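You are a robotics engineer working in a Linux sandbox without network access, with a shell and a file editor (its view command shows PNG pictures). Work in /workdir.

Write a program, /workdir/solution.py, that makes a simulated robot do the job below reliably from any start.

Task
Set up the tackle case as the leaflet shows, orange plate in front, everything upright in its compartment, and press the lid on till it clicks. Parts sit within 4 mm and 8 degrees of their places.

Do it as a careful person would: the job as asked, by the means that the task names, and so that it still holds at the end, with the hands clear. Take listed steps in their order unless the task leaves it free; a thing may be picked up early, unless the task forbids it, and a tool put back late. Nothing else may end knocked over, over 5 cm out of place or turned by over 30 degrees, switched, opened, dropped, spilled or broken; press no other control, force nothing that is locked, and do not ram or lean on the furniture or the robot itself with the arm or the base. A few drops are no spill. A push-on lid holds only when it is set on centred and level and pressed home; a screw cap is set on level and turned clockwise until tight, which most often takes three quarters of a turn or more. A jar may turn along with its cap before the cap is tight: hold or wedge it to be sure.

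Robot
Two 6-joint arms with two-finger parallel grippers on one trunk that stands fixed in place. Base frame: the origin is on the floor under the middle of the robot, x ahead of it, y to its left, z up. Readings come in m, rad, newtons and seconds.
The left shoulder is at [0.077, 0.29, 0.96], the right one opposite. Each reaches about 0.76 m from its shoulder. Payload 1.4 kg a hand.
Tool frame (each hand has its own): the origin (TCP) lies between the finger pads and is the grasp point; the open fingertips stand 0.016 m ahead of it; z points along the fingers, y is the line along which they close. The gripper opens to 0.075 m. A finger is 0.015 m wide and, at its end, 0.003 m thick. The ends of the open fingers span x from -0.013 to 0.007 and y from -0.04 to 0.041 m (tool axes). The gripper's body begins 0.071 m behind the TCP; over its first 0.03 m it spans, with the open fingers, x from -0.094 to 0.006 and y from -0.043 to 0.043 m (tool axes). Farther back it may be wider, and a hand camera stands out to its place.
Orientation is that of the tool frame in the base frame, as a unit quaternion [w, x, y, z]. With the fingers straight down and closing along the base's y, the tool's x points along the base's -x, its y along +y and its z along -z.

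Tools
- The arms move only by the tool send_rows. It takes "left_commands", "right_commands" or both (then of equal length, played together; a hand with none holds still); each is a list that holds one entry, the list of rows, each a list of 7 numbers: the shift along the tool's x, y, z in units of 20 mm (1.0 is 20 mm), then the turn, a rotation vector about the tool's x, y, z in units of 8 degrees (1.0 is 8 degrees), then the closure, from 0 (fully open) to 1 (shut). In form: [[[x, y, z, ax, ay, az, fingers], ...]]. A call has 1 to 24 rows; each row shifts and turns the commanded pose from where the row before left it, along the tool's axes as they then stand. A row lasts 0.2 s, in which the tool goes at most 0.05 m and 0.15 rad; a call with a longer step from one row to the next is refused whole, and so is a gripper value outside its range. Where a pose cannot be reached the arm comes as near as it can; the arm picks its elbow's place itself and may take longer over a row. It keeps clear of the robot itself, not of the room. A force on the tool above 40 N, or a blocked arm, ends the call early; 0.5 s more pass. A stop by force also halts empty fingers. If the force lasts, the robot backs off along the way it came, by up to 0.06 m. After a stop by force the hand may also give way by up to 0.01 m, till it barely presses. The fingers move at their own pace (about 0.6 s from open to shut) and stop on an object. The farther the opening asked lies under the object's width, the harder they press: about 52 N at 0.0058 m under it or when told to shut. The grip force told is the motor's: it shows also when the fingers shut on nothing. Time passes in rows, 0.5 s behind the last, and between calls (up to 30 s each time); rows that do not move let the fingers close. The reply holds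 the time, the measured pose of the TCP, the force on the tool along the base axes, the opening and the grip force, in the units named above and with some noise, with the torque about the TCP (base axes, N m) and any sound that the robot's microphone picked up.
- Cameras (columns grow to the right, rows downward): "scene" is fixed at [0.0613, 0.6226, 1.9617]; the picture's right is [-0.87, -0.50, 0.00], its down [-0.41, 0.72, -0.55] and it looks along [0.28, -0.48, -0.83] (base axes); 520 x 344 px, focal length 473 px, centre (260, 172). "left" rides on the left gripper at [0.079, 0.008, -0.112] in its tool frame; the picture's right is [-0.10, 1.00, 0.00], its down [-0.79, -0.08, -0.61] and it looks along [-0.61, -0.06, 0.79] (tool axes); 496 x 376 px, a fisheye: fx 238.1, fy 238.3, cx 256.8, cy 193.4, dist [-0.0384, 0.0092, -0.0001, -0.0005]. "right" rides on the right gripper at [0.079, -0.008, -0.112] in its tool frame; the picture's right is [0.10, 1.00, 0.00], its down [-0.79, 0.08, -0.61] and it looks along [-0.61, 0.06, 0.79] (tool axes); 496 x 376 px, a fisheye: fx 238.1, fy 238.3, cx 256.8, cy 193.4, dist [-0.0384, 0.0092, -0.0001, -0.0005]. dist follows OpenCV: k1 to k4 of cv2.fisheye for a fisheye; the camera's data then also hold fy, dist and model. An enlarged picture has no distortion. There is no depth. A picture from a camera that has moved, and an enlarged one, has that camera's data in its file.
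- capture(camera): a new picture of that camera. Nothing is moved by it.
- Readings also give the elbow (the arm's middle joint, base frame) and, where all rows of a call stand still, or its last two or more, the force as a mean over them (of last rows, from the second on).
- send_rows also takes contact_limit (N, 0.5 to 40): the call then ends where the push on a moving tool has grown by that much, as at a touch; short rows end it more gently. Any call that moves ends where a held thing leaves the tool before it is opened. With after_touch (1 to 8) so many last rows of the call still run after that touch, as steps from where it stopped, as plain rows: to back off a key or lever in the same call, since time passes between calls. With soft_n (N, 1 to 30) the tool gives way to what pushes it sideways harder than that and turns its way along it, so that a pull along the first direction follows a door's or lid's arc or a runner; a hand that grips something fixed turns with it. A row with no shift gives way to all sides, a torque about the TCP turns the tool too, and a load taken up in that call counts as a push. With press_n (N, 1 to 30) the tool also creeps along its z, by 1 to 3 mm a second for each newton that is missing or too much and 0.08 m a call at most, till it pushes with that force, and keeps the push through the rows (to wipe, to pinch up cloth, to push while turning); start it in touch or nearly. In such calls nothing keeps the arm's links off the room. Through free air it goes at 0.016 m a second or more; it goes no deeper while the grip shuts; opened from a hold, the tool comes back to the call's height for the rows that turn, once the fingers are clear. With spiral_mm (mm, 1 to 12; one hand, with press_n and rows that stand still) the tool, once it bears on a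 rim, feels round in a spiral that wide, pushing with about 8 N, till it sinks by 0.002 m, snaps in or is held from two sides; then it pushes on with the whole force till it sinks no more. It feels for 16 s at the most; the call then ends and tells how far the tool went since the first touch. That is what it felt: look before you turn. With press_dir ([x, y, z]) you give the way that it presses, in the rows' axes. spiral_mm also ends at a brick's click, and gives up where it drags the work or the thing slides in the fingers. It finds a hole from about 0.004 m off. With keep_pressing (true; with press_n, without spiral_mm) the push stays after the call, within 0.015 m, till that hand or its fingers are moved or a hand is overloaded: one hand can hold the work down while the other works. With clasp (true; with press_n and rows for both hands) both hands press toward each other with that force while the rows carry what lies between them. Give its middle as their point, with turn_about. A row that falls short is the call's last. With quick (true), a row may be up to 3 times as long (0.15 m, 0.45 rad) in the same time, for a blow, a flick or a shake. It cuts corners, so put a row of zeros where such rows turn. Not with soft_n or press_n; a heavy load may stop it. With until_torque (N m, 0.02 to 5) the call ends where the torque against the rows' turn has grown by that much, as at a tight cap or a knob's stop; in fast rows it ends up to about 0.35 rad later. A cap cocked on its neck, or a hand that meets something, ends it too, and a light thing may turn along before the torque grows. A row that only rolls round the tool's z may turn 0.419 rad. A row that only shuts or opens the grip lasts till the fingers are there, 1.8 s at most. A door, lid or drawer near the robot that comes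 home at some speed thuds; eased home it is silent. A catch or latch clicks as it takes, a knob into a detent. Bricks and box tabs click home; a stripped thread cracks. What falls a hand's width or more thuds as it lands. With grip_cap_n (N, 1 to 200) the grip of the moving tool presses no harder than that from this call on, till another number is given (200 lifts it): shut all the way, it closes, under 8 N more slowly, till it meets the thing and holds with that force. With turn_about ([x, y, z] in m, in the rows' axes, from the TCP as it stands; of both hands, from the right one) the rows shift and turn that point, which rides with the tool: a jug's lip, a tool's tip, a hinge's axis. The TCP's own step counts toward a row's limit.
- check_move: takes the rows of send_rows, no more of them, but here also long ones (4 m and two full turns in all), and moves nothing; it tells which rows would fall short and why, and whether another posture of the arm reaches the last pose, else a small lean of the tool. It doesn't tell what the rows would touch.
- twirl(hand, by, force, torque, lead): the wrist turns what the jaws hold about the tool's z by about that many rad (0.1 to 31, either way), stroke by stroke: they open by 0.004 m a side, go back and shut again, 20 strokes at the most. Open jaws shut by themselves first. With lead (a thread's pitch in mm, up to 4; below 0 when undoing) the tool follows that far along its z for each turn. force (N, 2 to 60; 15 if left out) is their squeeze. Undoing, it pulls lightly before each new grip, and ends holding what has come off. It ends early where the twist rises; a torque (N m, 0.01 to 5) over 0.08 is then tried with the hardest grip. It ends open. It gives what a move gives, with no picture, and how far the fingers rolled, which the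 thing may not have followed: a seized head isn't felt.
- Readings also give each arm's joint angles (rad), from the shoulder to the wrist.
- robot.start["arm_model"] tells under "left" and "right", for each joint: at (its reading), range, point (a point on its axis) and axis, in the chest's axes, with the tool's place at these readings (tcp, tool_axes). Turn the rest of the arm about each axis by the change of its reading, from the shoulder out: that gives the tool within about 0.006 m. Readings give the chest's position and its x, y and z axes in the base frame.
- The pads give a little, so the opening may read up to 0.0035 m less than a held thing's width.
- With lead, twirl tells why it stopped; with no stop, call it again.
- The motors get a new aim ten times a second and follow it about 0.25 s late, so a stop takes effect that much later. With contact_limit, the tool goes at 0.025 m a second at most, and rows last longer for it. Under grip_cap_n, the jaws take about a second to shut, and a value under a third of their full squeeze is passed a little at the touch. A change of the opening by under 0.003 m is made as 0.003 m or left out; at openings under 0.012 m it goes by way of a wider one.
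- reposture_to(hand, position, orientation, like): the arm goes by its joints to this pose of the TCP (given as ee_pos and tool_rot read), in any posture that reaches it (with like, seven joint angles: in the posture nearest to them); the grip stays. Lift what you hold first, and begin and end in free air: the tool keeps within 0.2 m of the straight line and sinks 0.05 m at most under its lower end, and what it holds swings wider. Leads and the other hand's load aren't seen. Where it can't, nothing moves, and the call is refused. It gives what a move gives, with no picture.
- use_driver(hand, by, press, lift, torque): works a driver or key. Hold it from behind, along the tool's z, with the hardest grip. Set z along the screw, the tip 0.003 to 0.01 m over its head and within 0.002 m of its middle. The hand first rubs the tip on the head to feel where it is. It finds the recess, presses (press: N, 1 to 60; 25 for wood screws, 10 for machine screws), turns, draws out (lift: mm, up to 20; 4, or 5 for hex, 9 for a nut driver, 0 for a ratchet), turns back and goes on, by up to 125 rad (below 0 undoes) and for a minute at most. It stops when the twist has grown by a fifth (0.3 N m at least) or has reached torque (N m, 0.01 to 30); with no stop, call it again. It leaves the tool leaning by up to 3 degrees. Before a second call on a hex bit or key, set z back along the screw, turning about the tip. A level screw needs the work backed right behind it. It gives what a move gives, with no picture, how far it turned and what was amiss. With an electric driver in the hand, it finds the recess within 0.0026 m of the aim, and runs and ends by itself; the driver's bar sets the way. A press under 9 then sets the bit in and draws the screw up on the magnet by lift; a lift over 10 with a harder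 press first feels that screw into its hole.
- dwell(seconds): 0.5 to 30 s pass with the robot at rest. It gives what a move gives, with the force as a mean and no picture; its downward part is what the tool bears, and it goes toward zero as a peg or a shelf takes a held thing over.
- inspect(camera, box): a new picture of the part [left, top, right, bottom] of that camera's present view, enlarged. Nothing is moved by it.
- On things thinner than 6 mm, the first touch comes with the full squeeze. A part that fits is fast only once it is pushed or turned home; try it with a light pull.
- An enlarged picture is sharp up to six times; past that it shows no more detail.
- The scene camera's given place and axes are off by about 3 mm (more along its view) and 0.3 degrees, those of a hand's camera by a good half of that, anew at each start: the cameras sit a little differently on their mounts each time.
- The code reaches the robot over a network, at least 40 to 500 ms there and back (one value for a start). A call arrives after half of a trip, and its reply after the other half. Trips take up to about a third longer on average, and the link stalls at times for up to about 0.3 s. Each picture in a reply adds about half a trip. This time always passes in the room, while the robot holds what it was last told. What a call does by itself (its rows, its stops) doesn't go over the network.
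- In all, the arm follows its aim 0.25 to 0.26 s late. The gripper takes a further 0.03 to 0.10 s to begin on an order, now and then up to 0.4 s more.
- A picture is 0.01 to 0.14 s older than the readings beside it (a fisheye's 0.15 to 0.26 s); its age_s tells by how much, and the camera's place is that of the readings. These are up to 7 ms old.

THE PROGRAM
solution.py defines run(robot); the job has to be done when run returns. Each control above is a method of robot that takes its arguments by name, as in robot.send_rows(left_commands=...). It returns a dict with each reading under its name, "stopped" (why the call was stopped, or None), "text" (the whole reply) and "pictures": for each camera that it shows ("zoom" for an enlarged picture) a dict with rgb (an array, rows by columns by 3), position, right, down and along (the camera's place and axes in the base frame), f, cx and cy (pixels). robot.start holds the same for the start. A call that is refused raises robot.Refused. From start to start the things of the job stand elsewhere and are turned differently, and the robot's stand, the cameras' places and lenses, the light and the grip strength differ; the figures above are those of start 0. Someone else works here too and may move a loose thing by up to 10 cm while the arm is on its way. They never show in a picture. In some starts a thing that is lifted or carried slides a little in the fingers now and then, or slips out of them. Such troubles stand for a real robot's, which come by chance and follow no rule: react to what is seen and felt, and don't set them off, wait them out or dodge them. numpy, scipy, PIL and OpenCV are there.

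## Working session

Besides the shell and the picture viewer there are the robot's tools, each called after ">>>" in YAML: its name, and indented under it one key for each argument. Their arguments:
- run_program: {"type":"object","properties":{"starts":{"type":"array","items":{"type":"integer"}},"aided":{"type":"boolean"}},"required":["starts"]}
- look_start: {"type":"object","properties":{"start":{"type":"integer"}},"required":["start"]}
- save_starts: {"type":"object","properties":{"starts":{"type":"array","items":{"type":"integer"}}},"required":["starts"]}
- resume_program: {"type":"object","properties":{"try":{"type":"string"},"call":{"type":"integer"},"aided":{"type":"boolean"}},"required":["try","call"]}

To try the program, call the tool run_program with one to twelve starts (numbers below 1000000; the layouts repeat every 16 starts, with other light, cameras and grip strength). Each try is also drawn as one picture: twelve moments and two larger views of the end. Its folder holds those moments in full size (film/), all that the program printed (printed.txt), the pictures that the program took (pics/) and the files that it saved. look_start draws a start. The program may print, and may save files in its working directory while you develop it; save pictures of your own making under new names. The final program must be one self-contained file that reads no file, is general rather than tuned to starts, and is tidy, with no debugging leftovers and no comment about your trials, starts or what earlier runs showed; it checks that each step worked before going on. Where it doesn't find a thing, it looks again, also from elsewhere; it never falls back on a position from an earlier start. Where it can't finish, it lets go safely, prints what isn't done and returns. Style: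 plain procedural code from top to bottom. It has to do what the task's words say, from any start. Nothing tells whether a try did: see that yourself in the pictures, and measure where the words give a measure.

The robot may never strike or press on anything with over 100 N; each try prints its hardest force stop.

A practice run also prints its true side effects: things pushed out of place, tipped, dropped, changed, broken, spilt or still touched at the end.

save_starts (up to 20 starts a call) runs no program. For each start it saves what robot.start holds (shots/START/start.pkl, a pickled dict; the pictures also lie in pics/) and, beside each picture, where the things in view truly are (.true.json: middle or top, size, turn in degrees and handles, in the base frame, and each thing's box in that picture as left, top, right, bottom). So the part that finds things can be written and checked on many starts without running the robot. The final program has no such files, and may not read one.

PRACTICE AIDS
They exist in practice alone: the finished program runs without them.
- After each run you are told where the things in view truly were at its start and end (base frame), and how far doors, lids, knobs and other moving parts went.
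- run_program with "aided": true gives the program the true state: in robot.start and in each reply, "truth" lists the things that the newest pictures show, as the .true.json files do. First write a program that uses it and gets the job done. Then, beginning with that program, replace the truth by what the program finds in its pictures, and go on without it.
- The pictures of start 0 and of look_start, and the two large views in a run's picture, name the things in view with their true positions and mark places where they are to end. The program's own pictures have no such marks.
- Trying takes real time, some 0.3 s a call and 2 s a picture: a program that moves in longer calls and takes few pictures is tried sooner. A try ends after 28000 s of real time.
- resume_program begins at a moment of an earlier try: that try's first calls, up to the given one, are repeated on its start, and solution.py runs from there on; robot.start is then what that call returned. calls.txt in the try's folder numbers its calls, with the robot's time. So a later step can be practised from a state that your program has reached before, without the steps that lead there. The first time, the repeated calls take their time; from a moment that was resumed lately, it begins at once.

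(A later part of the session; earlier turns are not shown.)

View /workdir/v/scenes0.png

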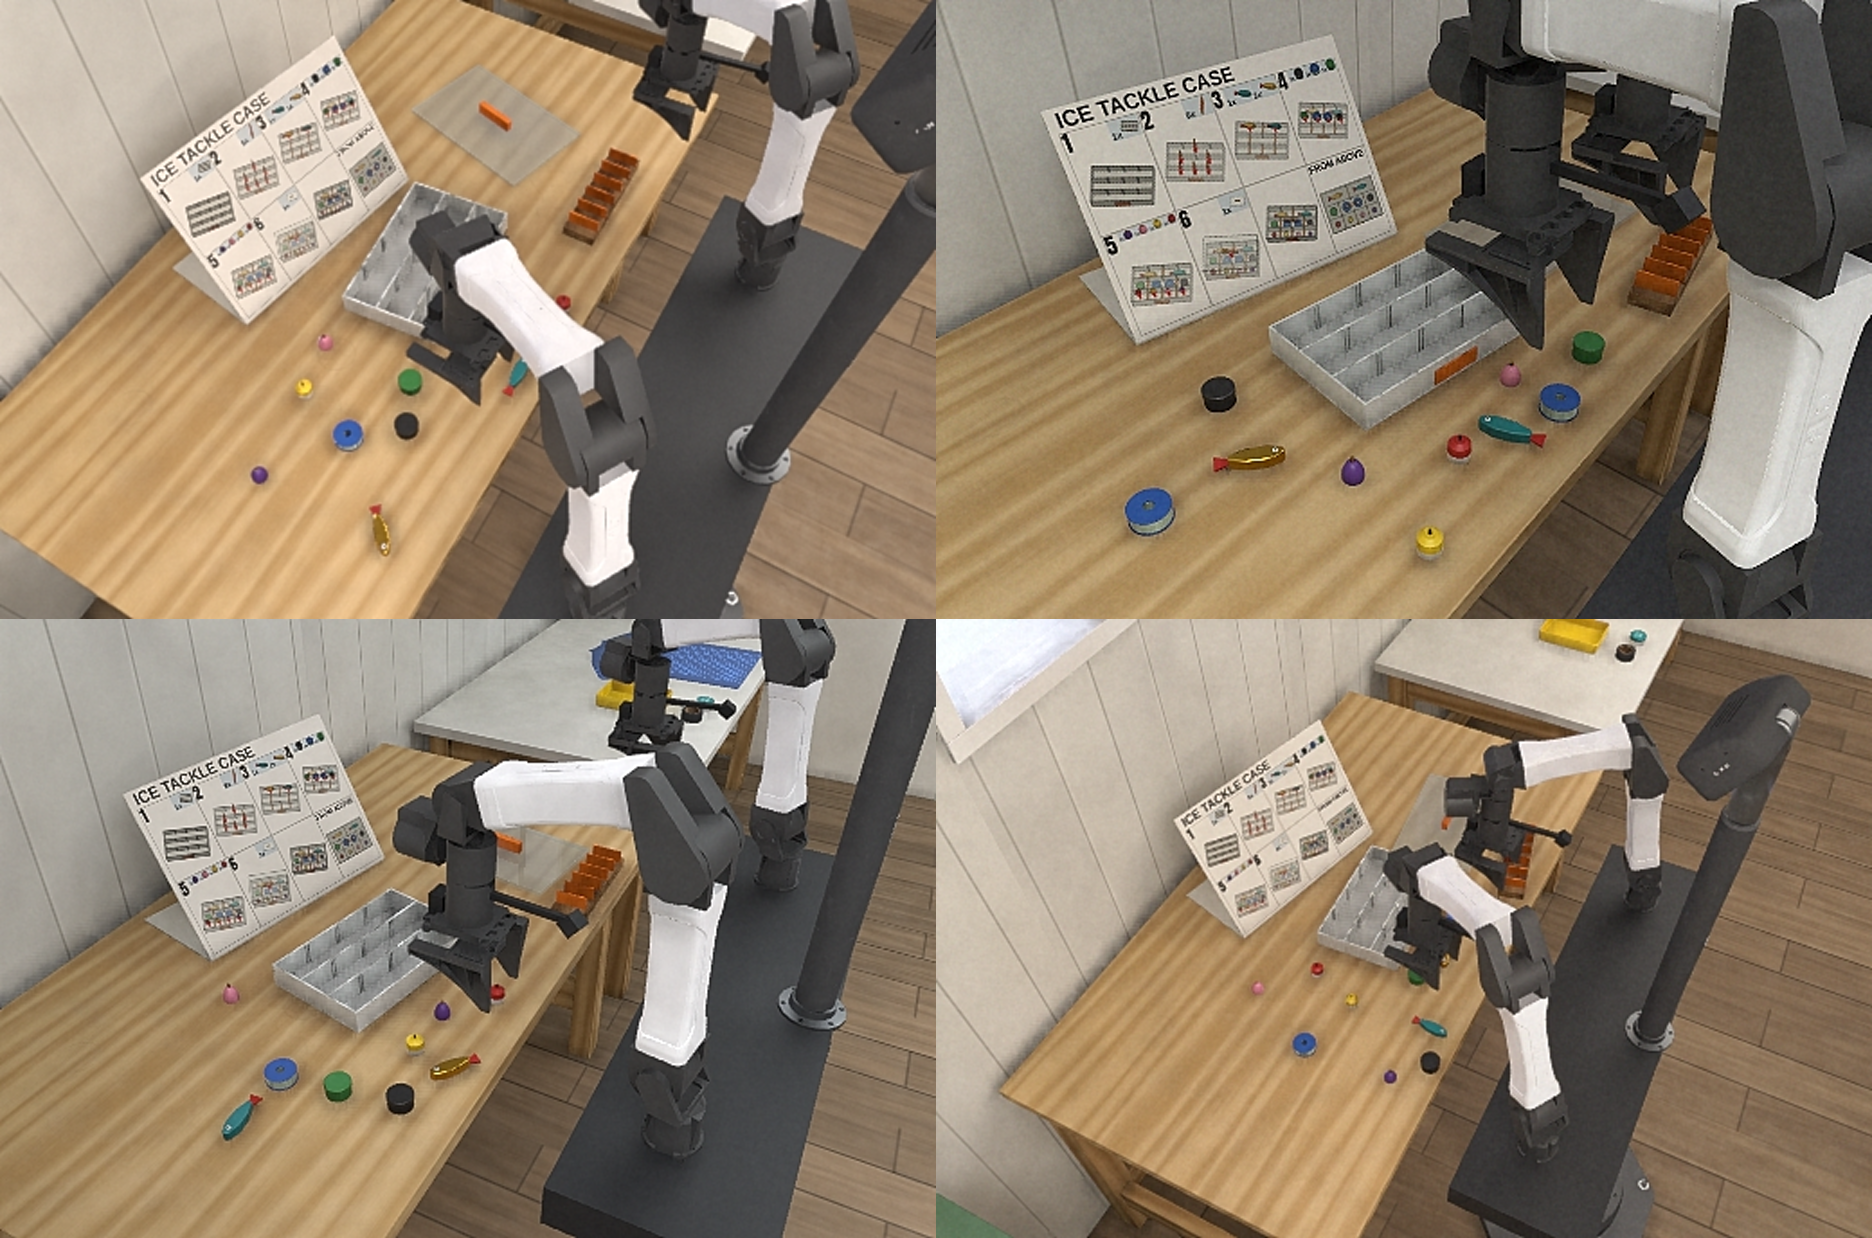

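View /workdir/v/scenes1.png

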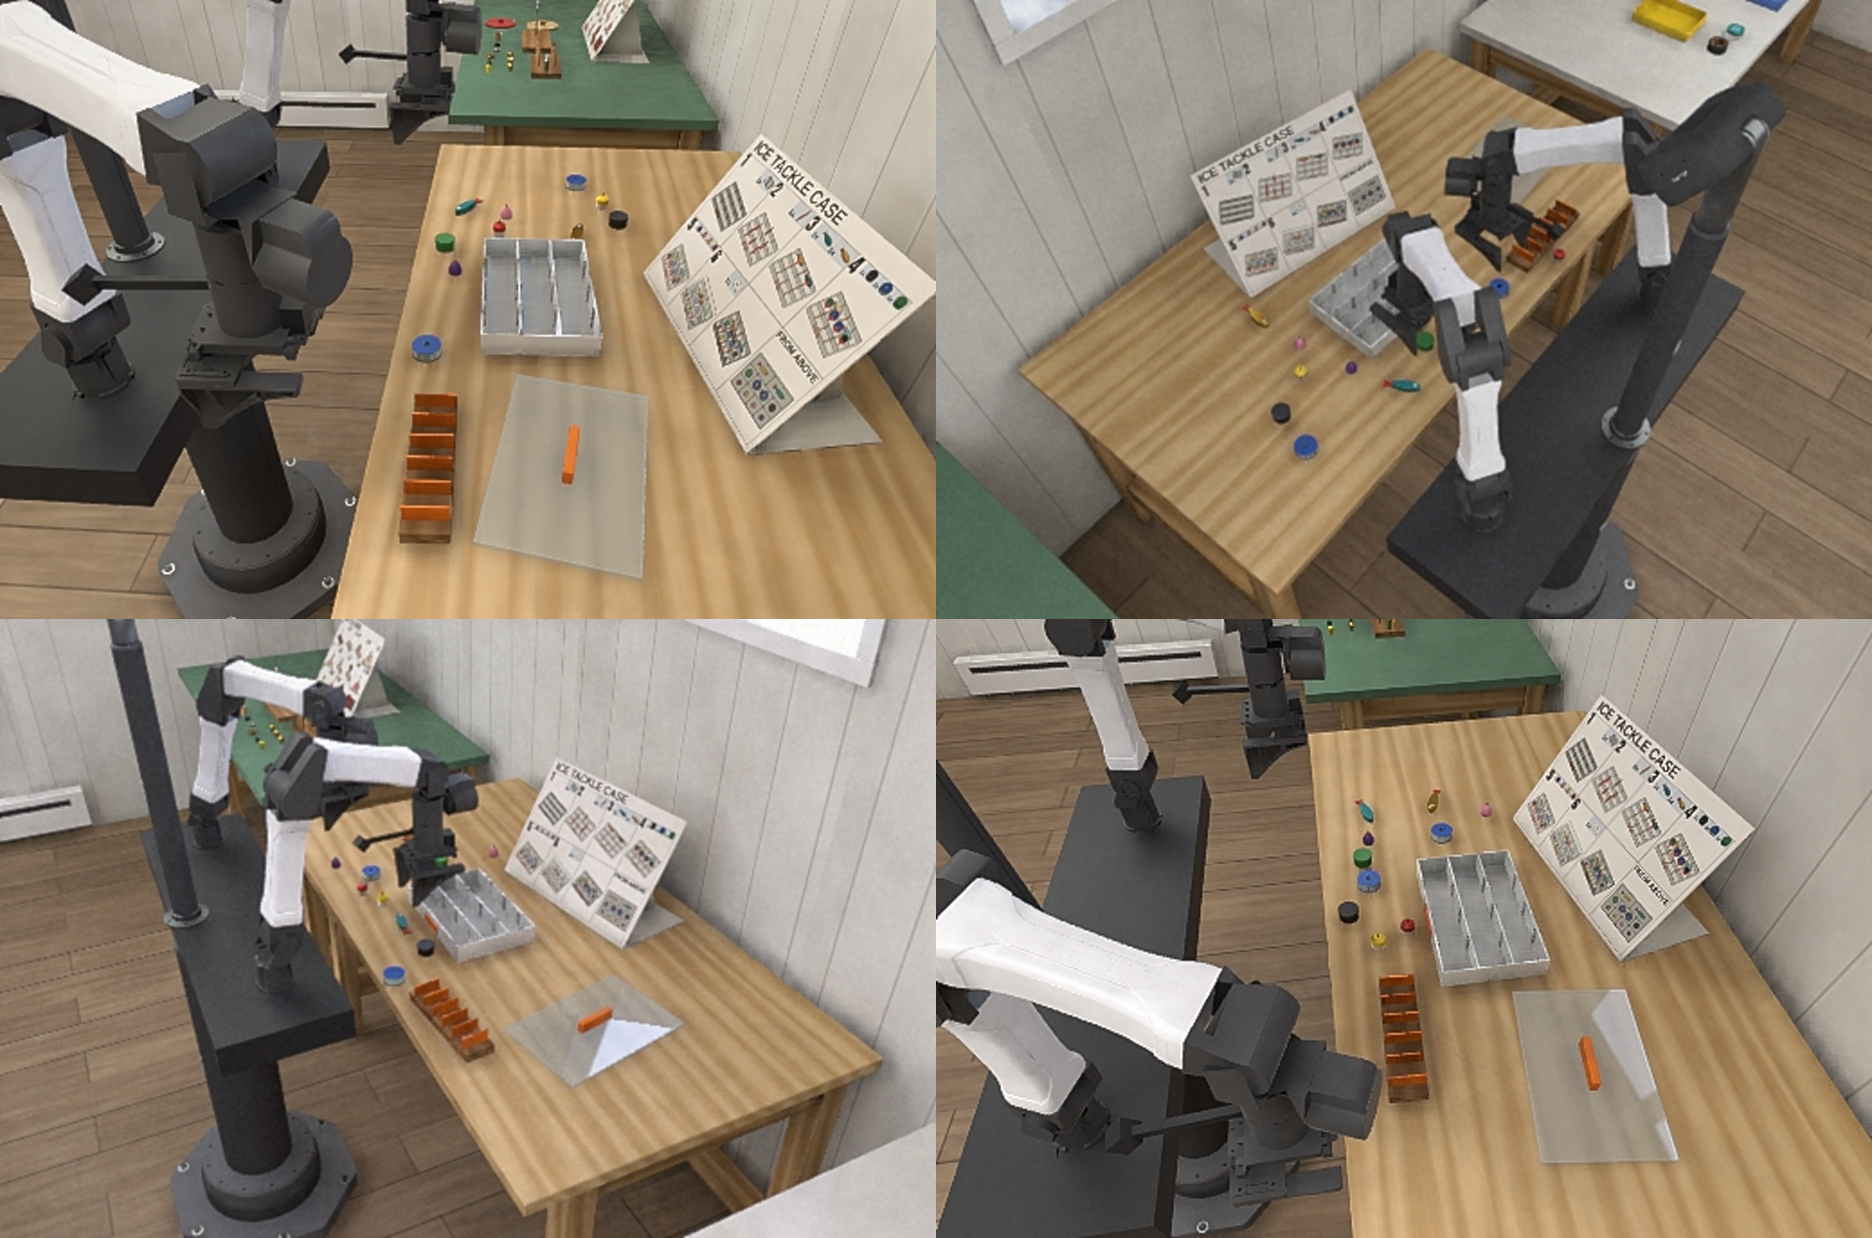

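View /workdir/v/scenes2.png

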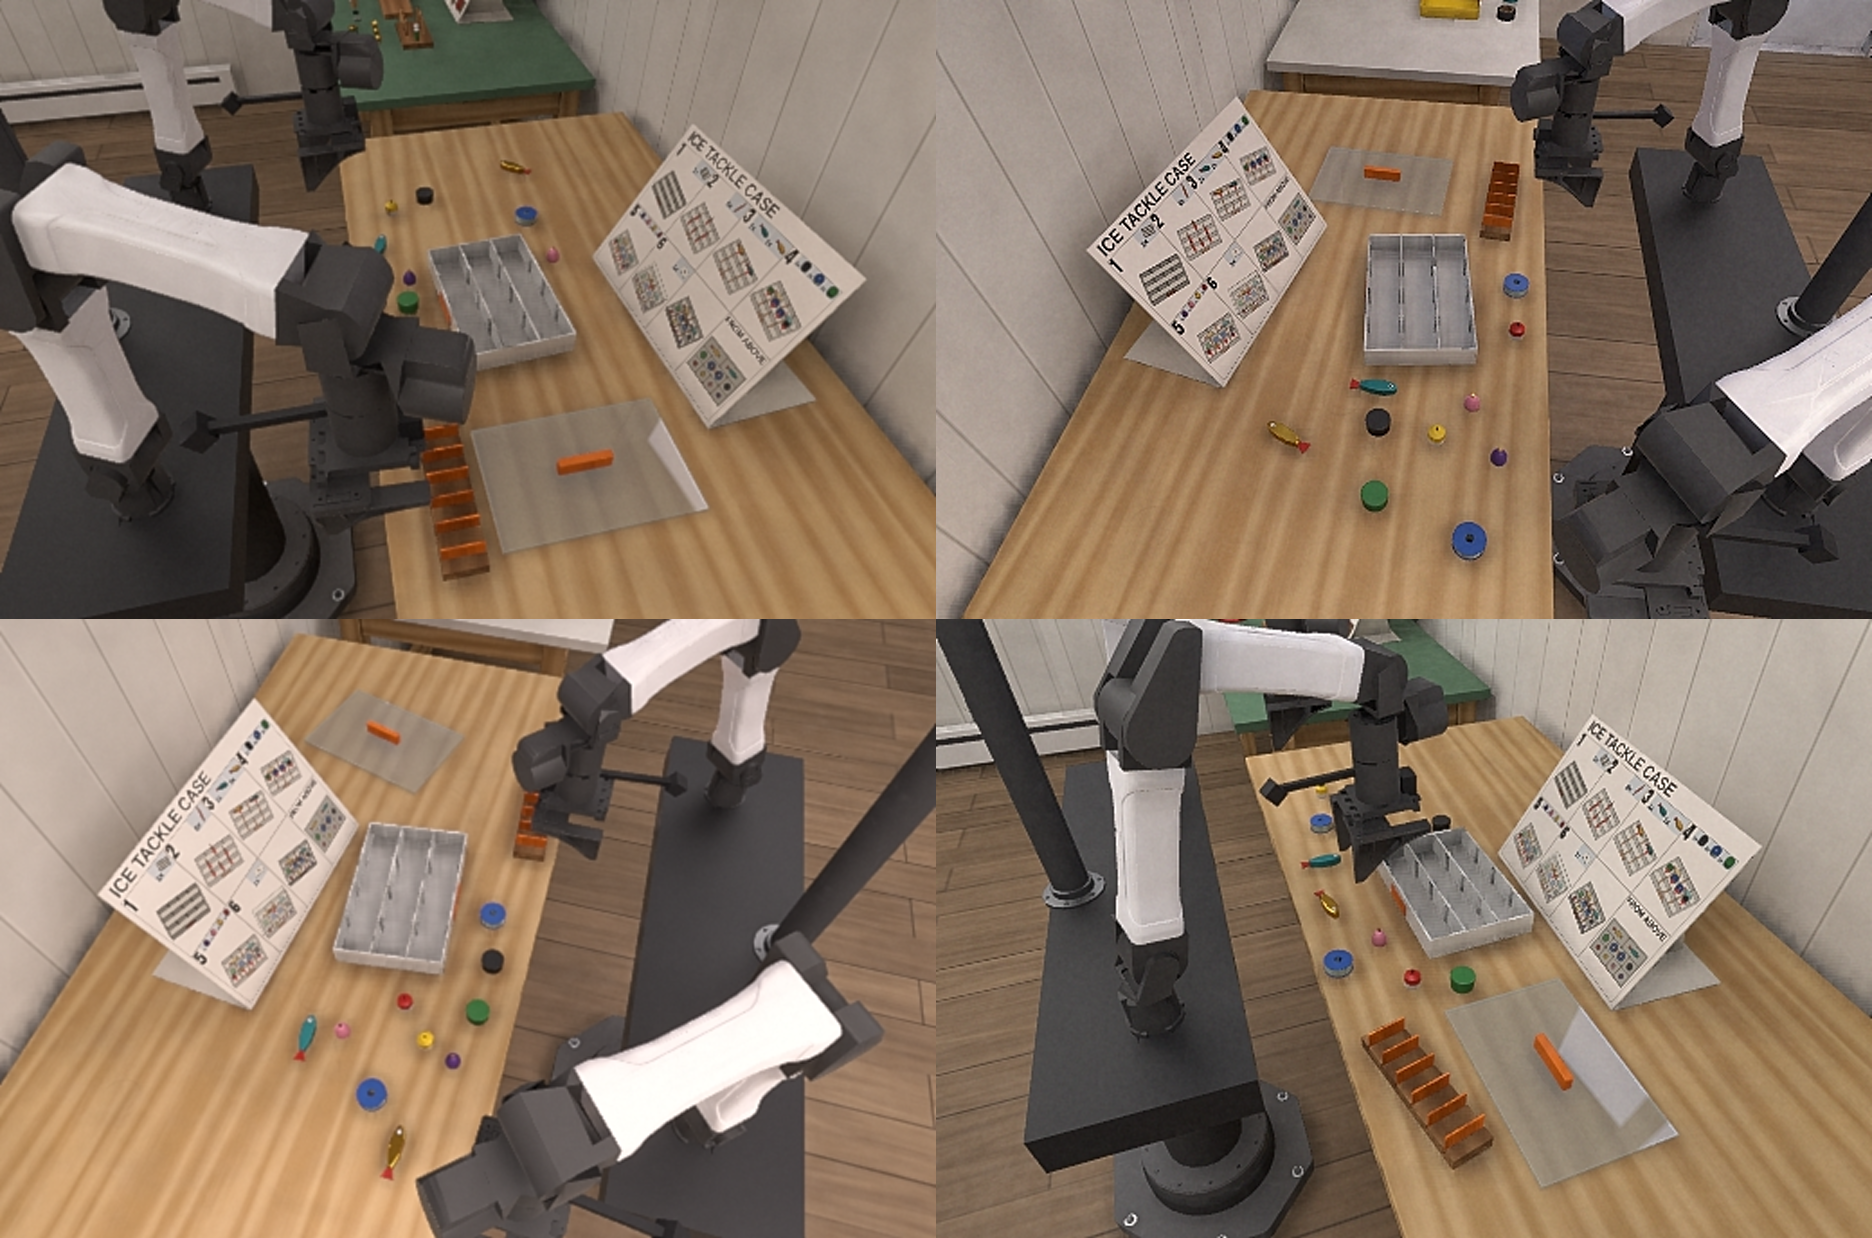

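View /workdir/v/scenes3.png

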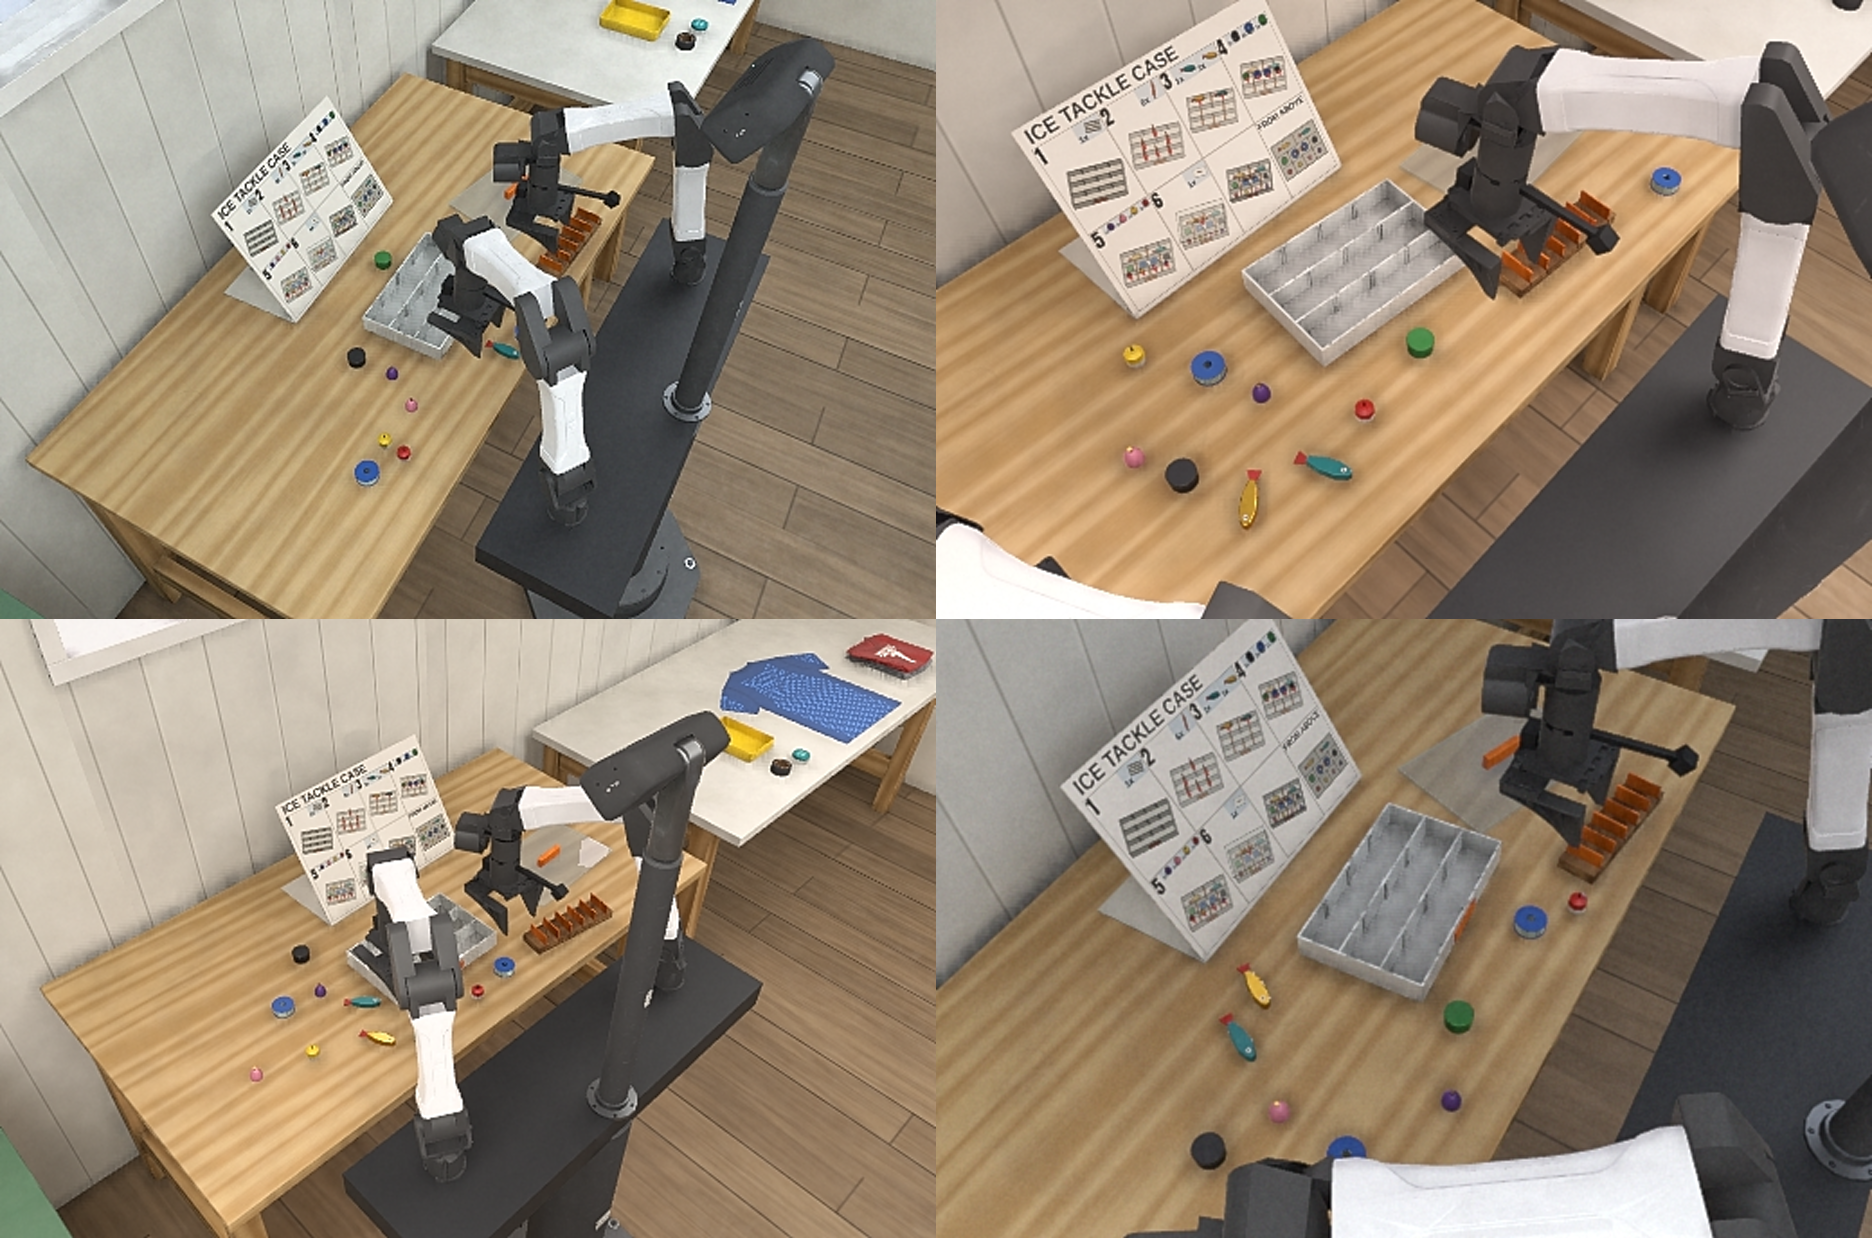

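```bash
cd /workdir; python3 -c "
import json,pickle,numpy as np
names=set()
for s in range(16):
    T={}
    for c in ['scene','left','right']:
        for t in json.load(open(f'shots/{s}/pics/000_{c}.true.json'))['things']:
            T[(t['name'],tuple(t['centre']))]=t
    d=pickle.load(open(f'shots/{s}/start.pkl','rb'))
    print(s,'chest',d['chest position'],'cam',d['pictures']['scene']['position'],d['pictures']['scene']['f'],d['pictures']['scene']['rgb'].shape, d['pictures']['left']['f'],d['pictures']['left']['rgb'].shape)
    dv=[t for t in T.values() if t['name']=='divider']
    print('   ',[(t['name'][:6],t['centre'],t['yaw']) for t in T.values() if t['name'] in('tackle case',) or 'lid' in t['name']], len(dv), dv[0]['centre'],dv[-1]['centre'],dv[0]['yaw'])
    for t in T.values(): names.add((t['name'],tuple(t['size'])))
print(sorted(names))
"
```

```text
0 chest [0.0, 0.0, 0.9598] cam [0.0613 0.6226 1.9617] 472.6 (344, 520, 3) 238.1 (376, 496, 3)
    [('tackle', [0.569, -0.122, 0.761], -84.0)] 6 [0.369, -0.329, 0.766] [0.372, -0.509, 0.766] -89.0
1 chest [-0.0, 0.0002, 0.9601] cam [0.0342 0.6957 1.4316] 470.9 (344, 520, 3) 238.1 (376, 496, 3)
    [('tackle', [0.56, 0.048, 0.761], -99.0)] 6 [0.351, -0.227, 0.766] [0.38, -0.404, 0.766] -81.0
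2 chest [0.0001, 0.0001, 0.9599] cam [-0.0311  0.9848  1.6286] 472.6 (344, 520, 3) 238.1 (376, 496, 3)
    [('tackle', [0.616, 0.066, 0.761], 79.0)] 6 [0.382, -0.216, 0.766] [0.38, -0.396, 0.766] -90.0
3 chest [-0.0, 0.0, 0.9599] cam [-0.0056  0.9407  2.2081] 472.6 (344, 520, 3) 238.1 (376, 496, 3)
    [('tackle', [0.569, -0.124, 0.761], -87.0)] 6 [0.337, -0.305, 0.766] [0.381, -0.48, 0.766] -76.0
4 chest [0.0, 0.0001, 0.9599] cam [ 0.5494 -0.8425  1.4201] 355.4 (344, 520, 3) 238.1 (376, 496, 3)
    [('tackle', [0.607, 0.048, 0.761], -89.0)] 6 [0.463, -0.227, 0.766] [0.469, -0.407, 0.766] -88.0
5 chest [0.0, 0.0001, 0.96] cam [-0.2066  0.8379  2.2339] 472.6 (344, 520, 3) 238.1 (376, 496, 3)
    [('tackle', [0.55, -0.027, 0.761], -93.0)] 6 [0.37, -0.3, 0.766] [0.37, -0.48, 0.766] -90.0
6 chest [0.0001, 0.0001, 0.9601] cam [-0.1558 -1.5692  1.8068] 472.6 (344, 520, 3) 238.1 (376, 496, 3)
    [('tackle', [0.544, -0.104, 0.761], -90.0)] 6 [0.345, -0.329, 0.766] [0.363, -0.508, 0.766] -84.0
7 chest [-0.0002, 0.0002, 0.9598] cam [ 0.4206 -0.6485  1.5881] 328.2 (344, 520, 3) 238.1 (376, 496, 3)
    [('tackle', [0.662, 0.055, 0.761], -91.0)] 6 [0.492, -0.081, 0.766] [0.482, -0.26, 0.766] -93.0
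8 chest [0.0001, 0.0, 0.96] cam [ 0.3543 -0.7614  1.5392] 355.7 (344, 520, 3) 238.1 (376, 496, 3)
    [('tackle', [0.574, 0.047, 0.761], -86.0)] 6 [0.423, -0.224, 0.766] [0.422, -0.404, 0.766] -90.0
9 chest [-0.0001, 0.0001, 0.9598] cam [0.4874 0.7052 1.6031] 354.2 (344, 520, 3) 238.1 (376, 496, 3)
    [('tackle', [0.563, -0.063, 0.761], 98.0)] 6 [0.428, -0.272, 0.766] [0.414, -0.452, 0.766] -94.0
10 chest [0.0, -0.0002, 0.96] cam [0.2973 0.6013 1.7325] 362.2 (344, 520, 3) 238.1 (376, 496, 3)
    [('tackle', [0.573, -0.01, 0.761], -83.0)] 6 [0.38, -0.18, 0.766] [0.392, -0.36, 0.766] -86.0
11 chest [0.0, 0.0, 0.9601] cam [ 0.1841 -0.8875  1.4642] 354.2 (344, 520, 3) 238.1 (376, 496, 3)
    [('tackle', [0.545, -0.062, 0.761], -88.0)] 6 [0.341, -0.348, 0.766] [0.383, -0.523, 0.766] -77.0
12 chest [-0.0001, 0.0, 0.9599] cam [-0.1001  0.9454  2.1888] 472.6 (344, 520, 3) 238.1 (376, 496, 3)
    [('tackle', [0.538, -0.07, 0.761], -88.0)] 6 [0.349, -0.264, 0.766] [0.337, -0.444, 0.766] -94.0
13 chest [-0.0, -0.0001, 0.96] cam [0.0091 0.3415 1.7374] 472.6 (344, 520, 3) 238.1 (376, 496, 3)
    [('tackle', [0.596, -0.195, 0.761], 85.0)] 6 [0.42, -0.348, 0.766] [0.409, -0.528, 0.766] -93.0
14 chest [-0.0001, -0.0001, 0.96] cam [-0.4961  0.7904  2.1092] 472.6 (344, 520, 3) 238.1 (376, 496, 3)
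    [('tackle', [0.533, -0.067, 0.761], -89.0)] 6 [0.38, -0.279, 0.766] [0.353, -0.457, 0.766] -99.0
15 chest [0.0, 0.0001, 0.9599] cam [0.1794 0.5359 1.7021] 472.6 (344, 520, 3) 238.1 (376, 496, 3)
    [('tackle', [0.558, -0.118, 0.761], -85.0)] 6 [0.367, -0.313, 0.766] [0.344, -0.491, 0.766] -97.0
[('black bait pot', (0.039, 0.039, 0.024)), ('blue line spool', (0.046, 0.046, 0.019)), ('divider', (0.002, 0.057, 0.036)), ('gold jigging lure', (0.077, 0.022, 0.016)), ('green bait pot', (0.039, 0.039, 0.024)), ('pink depth weight', (0.026, 0.026, 0.03)), ('red bobber', (0.027, 0.027, 0.035)), ('tackle case', (0.28, 0.189, 0.042)), ('teal jigging lure', (0.077, 0.022, 0.016)), ('yellow bobber', (0.027, 0.027, 0.035))]
```

```bash
cd /workdir; cat > solution.py <<'EOF'
import numpy as np, pickle
def run(robot):
    print([a for a in dir(robot) if not a.startswith('__')])
    p=robot.start['pictures']['scene']
    def proj(X):
        d=np.array(X)-p['position']; z=d@p['along']
        return p['cx']+p['f']*(d@p['right'])/z, p['cy']+p['f']*(d@p['down'])/z
    out=[]
    for box in ([55,15,260,195],[60,40,160,130],[150,15,250,105],[75,105,175,195],[155,70,255,160],[180,135,330,245]):
        r=robot.inspect(camera='scene',box=box)
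        print(r['text'])
        z=r['pictures']['zoom']; print({k:(v if k!='rgb' else v.shape) for k,v in z.items()})
    if 'truth' in robot.start: print(robot.start['truth'])
EOF
```

```text
(no output)
```

>>> run_program:
  starts: [1]
  aided: true

```text
start 1: the program ran to its end; ended at 1 s after 6 calls; force stops 0; side effects: none; picture: runs/003_start1/film.png
truly, at the start (base frame, m): tackle case middle [0.56, 0.048, 0.761], turned -99.0 degrees; divider middle [0.351, -0.227, 0.766], turned -81.0 degrees; divider middle [0.357, -0.262, 0.766], turned -81.0 degrees; divider middle [0.362, -0.298, 0.766], turned -81.0 degrees; divider middle [0.368, -0.333, 0.766], turned -81.0 degrees; divider middle [0.374, -0.369, 0.766], turned -81.0 degrees; divider middle [0.38, -0.404, 0.766], turned -81.0 degrees; gold jigging lure middle [0.557, 0.316, 0.748], turned -128.0 degrees; teal jigging lure middle [0.362, 0.104, 0.748], turned 16.0 degrees; green bait pot middle [0.365, -0.073, 0.752], turned 54.0 degrees; blue line spool middle [0.581, 0.428, 0.749], turned -115.0 degrees; blue line spool middle [0.343, 0.032, 0.749], turned -170.0 degrees; black bait pot middle [0.656, 0.272, 0.752], turned -35.0 degrees; red bobber middle [0.387, 0.167, 0.757], turned -113.0 degrees; yellow bobber middle [0.337, 0.284, 0.757], turned -26.0 degrees; pink depth weight middle [0.413, 0.027, 0.755], turned 9.0 degrees
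truly, at the end (base frame, m): tackle case middle [0.56, 0.048, 0.761], turned -99.0 degrees; divider middle [0.351, -0.227, 0.766], turned -81.0 degrees; divider middle [0.357, -0.262, 0.766], turned -81.0 degrees; divider middle [0.362, -0.298, 0.766], turned -81.0 degrees; divider middle [0.368, -0.333, 0.766], turned -81.0 degrees; divider middle [0.374, -0.369, 0.766], turned -81.0 degrees; divider middle [0.38, -0.404, 0.766], turned -81.0 degrees; gold jigging lure middle [0.557, 0.316, 0.748], turned -128.0 degrees; teal jigging lure middle [0.362, 0.104, 0.748], turned 16.0 degrees; green bait pot middle [0.365, -0.073, 0.752], turned 54.0 degrees; blue line spool middle [0.581, 0.428, 0.749], turned -115.0 degrees; blue line spool middle [0.343, 0.032, 0.749], turned -170.0 degrees; black bait pot middle [0.656, 0.272, 0.752], turned -35.0 degrees; red bobber middle [0.387, 0.167, 0.757], turned -113.0 degrees; yellow bobber middle [0.337, 0.284, 0.757], turned -26.0 degrees; pink depth weight middle [0.413, 0.027, 0.755], turned 9.0 degrees
0.7762, -0.6305,  0.    ]), 'down': array([-0.3857,  0.4748, -0.7911]), 'along': array([ 0.4988, -0.614 , -0.6117]), 'f': 1472.6, 'cx': 275.6, 'cy': 115.7, 'age_s': 0.059, 'rgb': (344, 520, 3)}
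[{'name': 'tackle case', 'centre': [0.56, 0.048, 0.761], 'size': [0.28, 0.189, 0.042], 'yaw': -99.0, 'tilt': 0, 'foot_top_z': [0.74, 0.782]}, {'name': 'divider', 'centre': [0.351, -0.227, 0.766], 'size': [0.002, 0.057, 0.036], 'yaw': -81.0, 'tilt': 0, 'foot_top_z': [0.748, 0.784]}, {'name': 'divider', 'centre': [0.357, -0.262, 0.766], 'size': [0.002, 0.057, 0.036], 'yaw': -81.0, 'tilt': 0, 'foot_top_z': [0.748, 0.784]}, {'name': 'divider', 'centre': [0.362, -0.298, 0.766], 'size': [0.002, 0.057, 0.036], 'yaw': -81.0, 'tilt': 0, 'foot_top_z': [0.748, 0.784]}, {'name': 'divider', 'centre': [0.368, -0.333, 0.766], 'size': [0.002, 0.057, 0.036], 'yaw': -81.0, 'tilt': 0, 'foot_top_z': [0.748, 0.784]}, {'name': 'divider', 'centre': [0.374, -0.369, 0.766], 'size': [0.002, 0.057, 0.036], 'yaw': -81.0, 'tilt': 0, 'foot_top_z': [0.748, 0.784]}, {'name': 'divider', 'centre': [0.38, -0.404, 0.766], 'size': [0.002, 0.057, 0.036], 'yaw': -81.0, 'tilt': 0, 'foot_top_z': [0.748, 0.784]}, {'name': 'gold jigging lure', 'centre': [0.557, 0.316, 0.748], 'size': [0.077, 0.022, 0.016], 'yaw': -128.0, 'tilt': 0, 'foot_top_z': [0.74, 0.756]}, {'name': 'teal jigging lure', 'centre': [0.362, 0.104, 0.748], 'size': [0.077, 0.022, 0.016], 'yaw': 16.0, 'tilt': 0, 'foot_top_z': [0.74, 0.756]}, {'name': 'green bait pot', 'centre': [0.365, -0.073, 0.752], 'size': [0.039, 0.039, 0.024], 'yaw': 54.0, 'tilt': 0, 'foot_top_z': [0.74, 0.764]}, {'name': 'blue line spool', 'centre': [0.581, 0.428, 0.749], 'size': [0.046, 0.046, 0.019], 'yaw': -115.0, 'tilt': 0, 'foot_top_z': [0.74, 0.759]}, {'name': 'blue line spool', 'centre': [0.343, 0.032, 0.749], 'size': [0.046, 0.046, 0.019], 'yaw': -170.0, 'tilt': 0, 'foot_top_z': [0.74, 0.759]}, {'name': 'black bait pot', 'centre': [0.656, 0.272, 0.752], 'size': [0.039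, 0.039, 0.024], 'yaw': -35.0, 'tilt': 0, 'foot_top_z': [0.74, 0.764]}, {'name': 'red bobber', 'centre': [0.387, 0.167, 0.757], 'size': [0.027, 0.027, 0.035], 'yaw': -113.0, 'tilt': 0, 'foot_top_z': [0.74, 0.775]}, {'name': 'yellow bobber', 'centre': [0.337, 0.284, 0.757], 'size': [0.027, 0.027, 0.035], 'yaw': -26.0, 'tilt': 0, 'foot_top_z': [0.74, 0.775]}, {'name': 'pink depth weight', 'centre': [0.413, 0.027, 0.755], 'size': [0.026, 0.026, 0.03], 'yaw': 9.0, 'tilt': 0, 'foot_top_z': [0.74, 0.77]}]
```

>>> look_start:
  start: 9

```text
time: 0.0
left_ee_pos: [0.2592, 0.4667, 0.963]
left_tool_rot: [-0.003, -0.001, 1.0, 0.005]
left_ft_force: [0.5, 0.0, 0.5]
left_ft_torque: [0.02, 0.02, 0.0]
left_gripper_width: 0.075
left_finger_force: 0.0
left_joint angles: [-0.595, 0.087, 0.0, 1.803, 1.25, 1.583, -0.592]
left_elbow: [0.0959, 0.3239, 1.2229]
right_ee_pos: [0.2987, -0.15, 0.9648]
right_tool_rot: [0.002, 0.0, 1.0, 0.005]
right_ft_force: [0.0, -1.4, 0.0]
right_ft_torque: [0.05, 0.0, 0.03]
right_gripper_width: 0.075
right_finger_force: 0.0
right_joint angles: [0.485, 0.176, 0.0, 1.693, 1.264, 1.564, 0.483]
right_elbow: [0.118, -0.2689, 1.2199]
chest position: [-0.0001, 0.0001, 0.9598]
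chest axes: [[1.0, -0.0004, 0.0], [0.0004, 1.0, 0.0], [0.0, 0.0, 1.0]]
pictures: runs/004_start9/pics/000_scene.png, runs/004_start9/pics/000_right.png, runs/004_start9/pics/000_left.png
```

```bash
cd /workdir; ls -R runs/003_start1; head -c 2500 runs/003_start1/printed.txt; cat runs/003_start1/calls.txt
```

```text
runs/003_start1:
calls.txt
film
film.png
pics
printed.txt
solution.py

runs/003_start1/film:
00_0s.png
01_0s.png
02_0s.png
03_0s.png
04_0s.png
05_0s.png
06_1s.png
07_1s.png
08_1s.png
09_1s.png
10_1s.png
11_1s.png

runs/003_start1/pics:
000_left.json
000_left.png
000_right.json
000_right.png
000_scene.json
000_scene.png
001_zoom.json
001_zoom.png
002_zoom.json
002_zoom.png
003_zoom.json
003_zoom.png
004_zoom.json
004_zoom.png
005_zoom.json
005_zoom.png
006_zoom.json
006_zoom.png
['Refused', '_answer', '_n', 'start']
1.91 times; it has an f, cx and cy of its own
{'position': array([0.0342, 0.6957, 1.4316]), 'right': array([-0.7762, -0.6305,  0.    ]), 'down': array([-0.3857,  0.4748, -0.7911]), 'along': array([ 0.4988, -0.614 , -0.6117]), 'f': 899.9, 'cx': 455.9, 'cy': 300.0, 'age_s': 0.061, 'rgb': (344, 520, 3)}
3.82 times; it has an f, cx and cy of its own
{'position': array([0.0342, 0.6957, 1.4316]), 'right': array([-0.7762, -0.6305,  0.    ]), 'down': array([-0.3857,  0.4748, -0.7911]), 'along': array([ 0.4988, -0.614 , -0.6117]), 'f': 1799.9, 'cx': 833.3, 'cy': 504.5, 'age_s': 0.074, 'rgb': (344, 520, 3)}
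3.82 times; it has an f, cx and cy of its own
{'position': array([0.0342, 0.6957, 1.4316]), 'right': array([-0.7762, -0.6305,  0.    ]), 'down': array([-0.3857,  0.4748, -0.7911]), 'along': array([ 0.4988, -0.614 , -0.6117]), 'f': 1799.9, 'cx': 489.3, 'cy': 600.1, 'age_s': 0.097, 'rgb': (344, 520, 3)}
3.82 times; it has an f, cx and cy of its own
{'position': array([0.0342, 0.6957, 1.4316]), 'right': array([-0.7762, -0.6305,  0.    ]), 'down': array([-0.3857,  0.4748, -0.7911]), 'along': array([ 0.4988, -0.614 , -0.6117]), 'f': 1799.9, 'cx': 776.0, 'cy': 256.1, 'age_s': 0.11, 'rgb': (344, 520, 3)}
3.82 times; it has an f, cx and cy of its own
{'position': array([0.0342, 0.6957, 1.4316]), 'right': array([-0.7762, -0.6305,  0.    ]), 'down': array([-0.3857,  0.4748, -0.7911]), 'along': array([ 0.4988, -0.614 , -0.6117]), 'f': 1799.9, 'cx': 470.2, 'cy': 389.9, 'age_s': 0.113, 'rgb': (344, 520, 3)}
3.13 times; it has an f, cx and cy of its own
{'position': array([0.0342, 0.6957, 1.4316]), 'right': array([-0.7762, -0.6305,  0.    ]), 'down': array([-0.3857,  0.4748, -0.7911]), 'along': array([ 0.4988, -0.614 , -0.6117]), 'f': 1472.6, 'cx': 275.6, 'cy': 115.7, 'age_s': 0.059, 'rgb': (344, 520, 3)}
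[{'name': 'tackle case', 'centre': [0.56, 0.048, 0.761], 'size': [0.28, 0.189, 0.042], 'yaw': -99.0, 'tilt': 0, 'foot_top_z': [0.74, 0.782]}, {'name': 'divider', 'centre': [0.351, -0.227, 0.766], 'size': [0.002, 0.057, 0.036], 'yaw': -81.0, 'tilt': 0, 'foot_top_z': [0.748, 0.784]}, {'name': 'divider', 'centre': [0.357, -0.262, 0.766], 'size': [0.002, 0.057, 0.036], 'yaw': -81.0, 'tilt': 0, 'foot_top_z': [0.748, 0.784]}, {'name': 'divider', 'centre': [0.362, -0.298, 0.766], 'size': [0.002, 0.057, 0.036], 'yaw': -81.0, 'tilt': 0, 'foot_top_z': [0.748, 0.784]}, {'name': 'divider', 'centre': [0.368, -0.333, 0.766], 'size': [0.002, 0.057, 0.031 0.1 s inspect
2 0.1 s inspect
3 0.2 s inspect
4 0.3 s inspect
5 0.4 s inspect
6 0.5 s inspect
```

View /workdir/runs/003_start1/film.png

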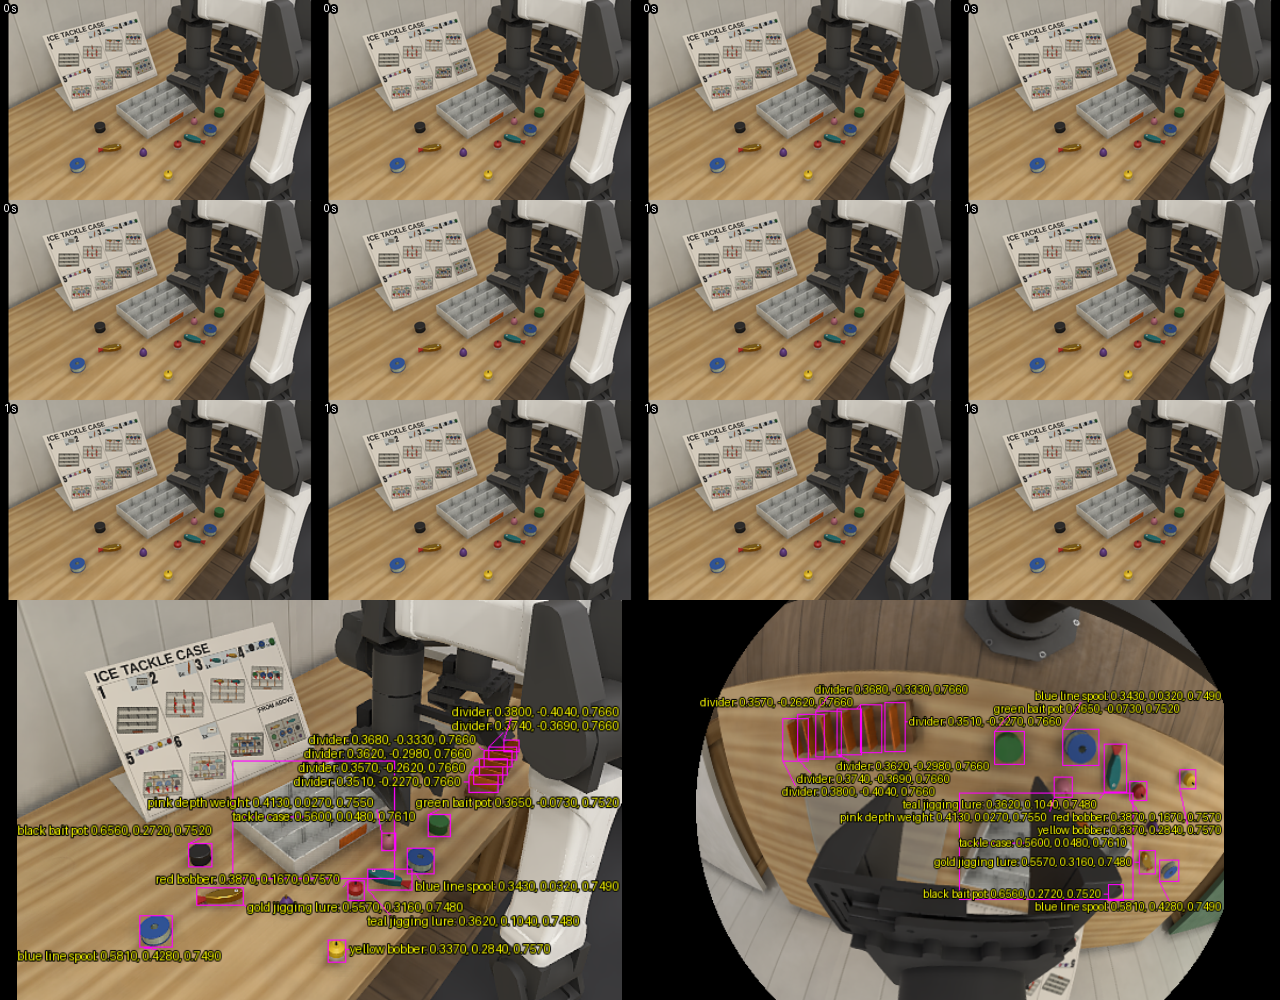

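View /workdir/runs/004_start9/pics/000_scene.png

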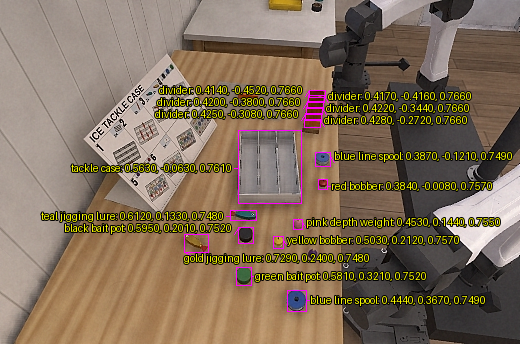

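```bash
cd /workdir; python3 -c "
import cv2,numpy as np
ims=[cv2.resize(cv2.imread(f'runs/003_start1/pics/00{i}_zoom.png'),None,fx=1.7,fy=1.7,interpolation=cv2.INTER_CUBIC) for i in range(1,7)]
cv2.imwrite('v/a.png',np.vstack([np.hstack(ims[1:3]),np.hstack(ims[3:5])]))
cv2.imwrite('v/b.png',np.hstack([ims[0],ims[5]]))
"
```

```text
(no output)
```

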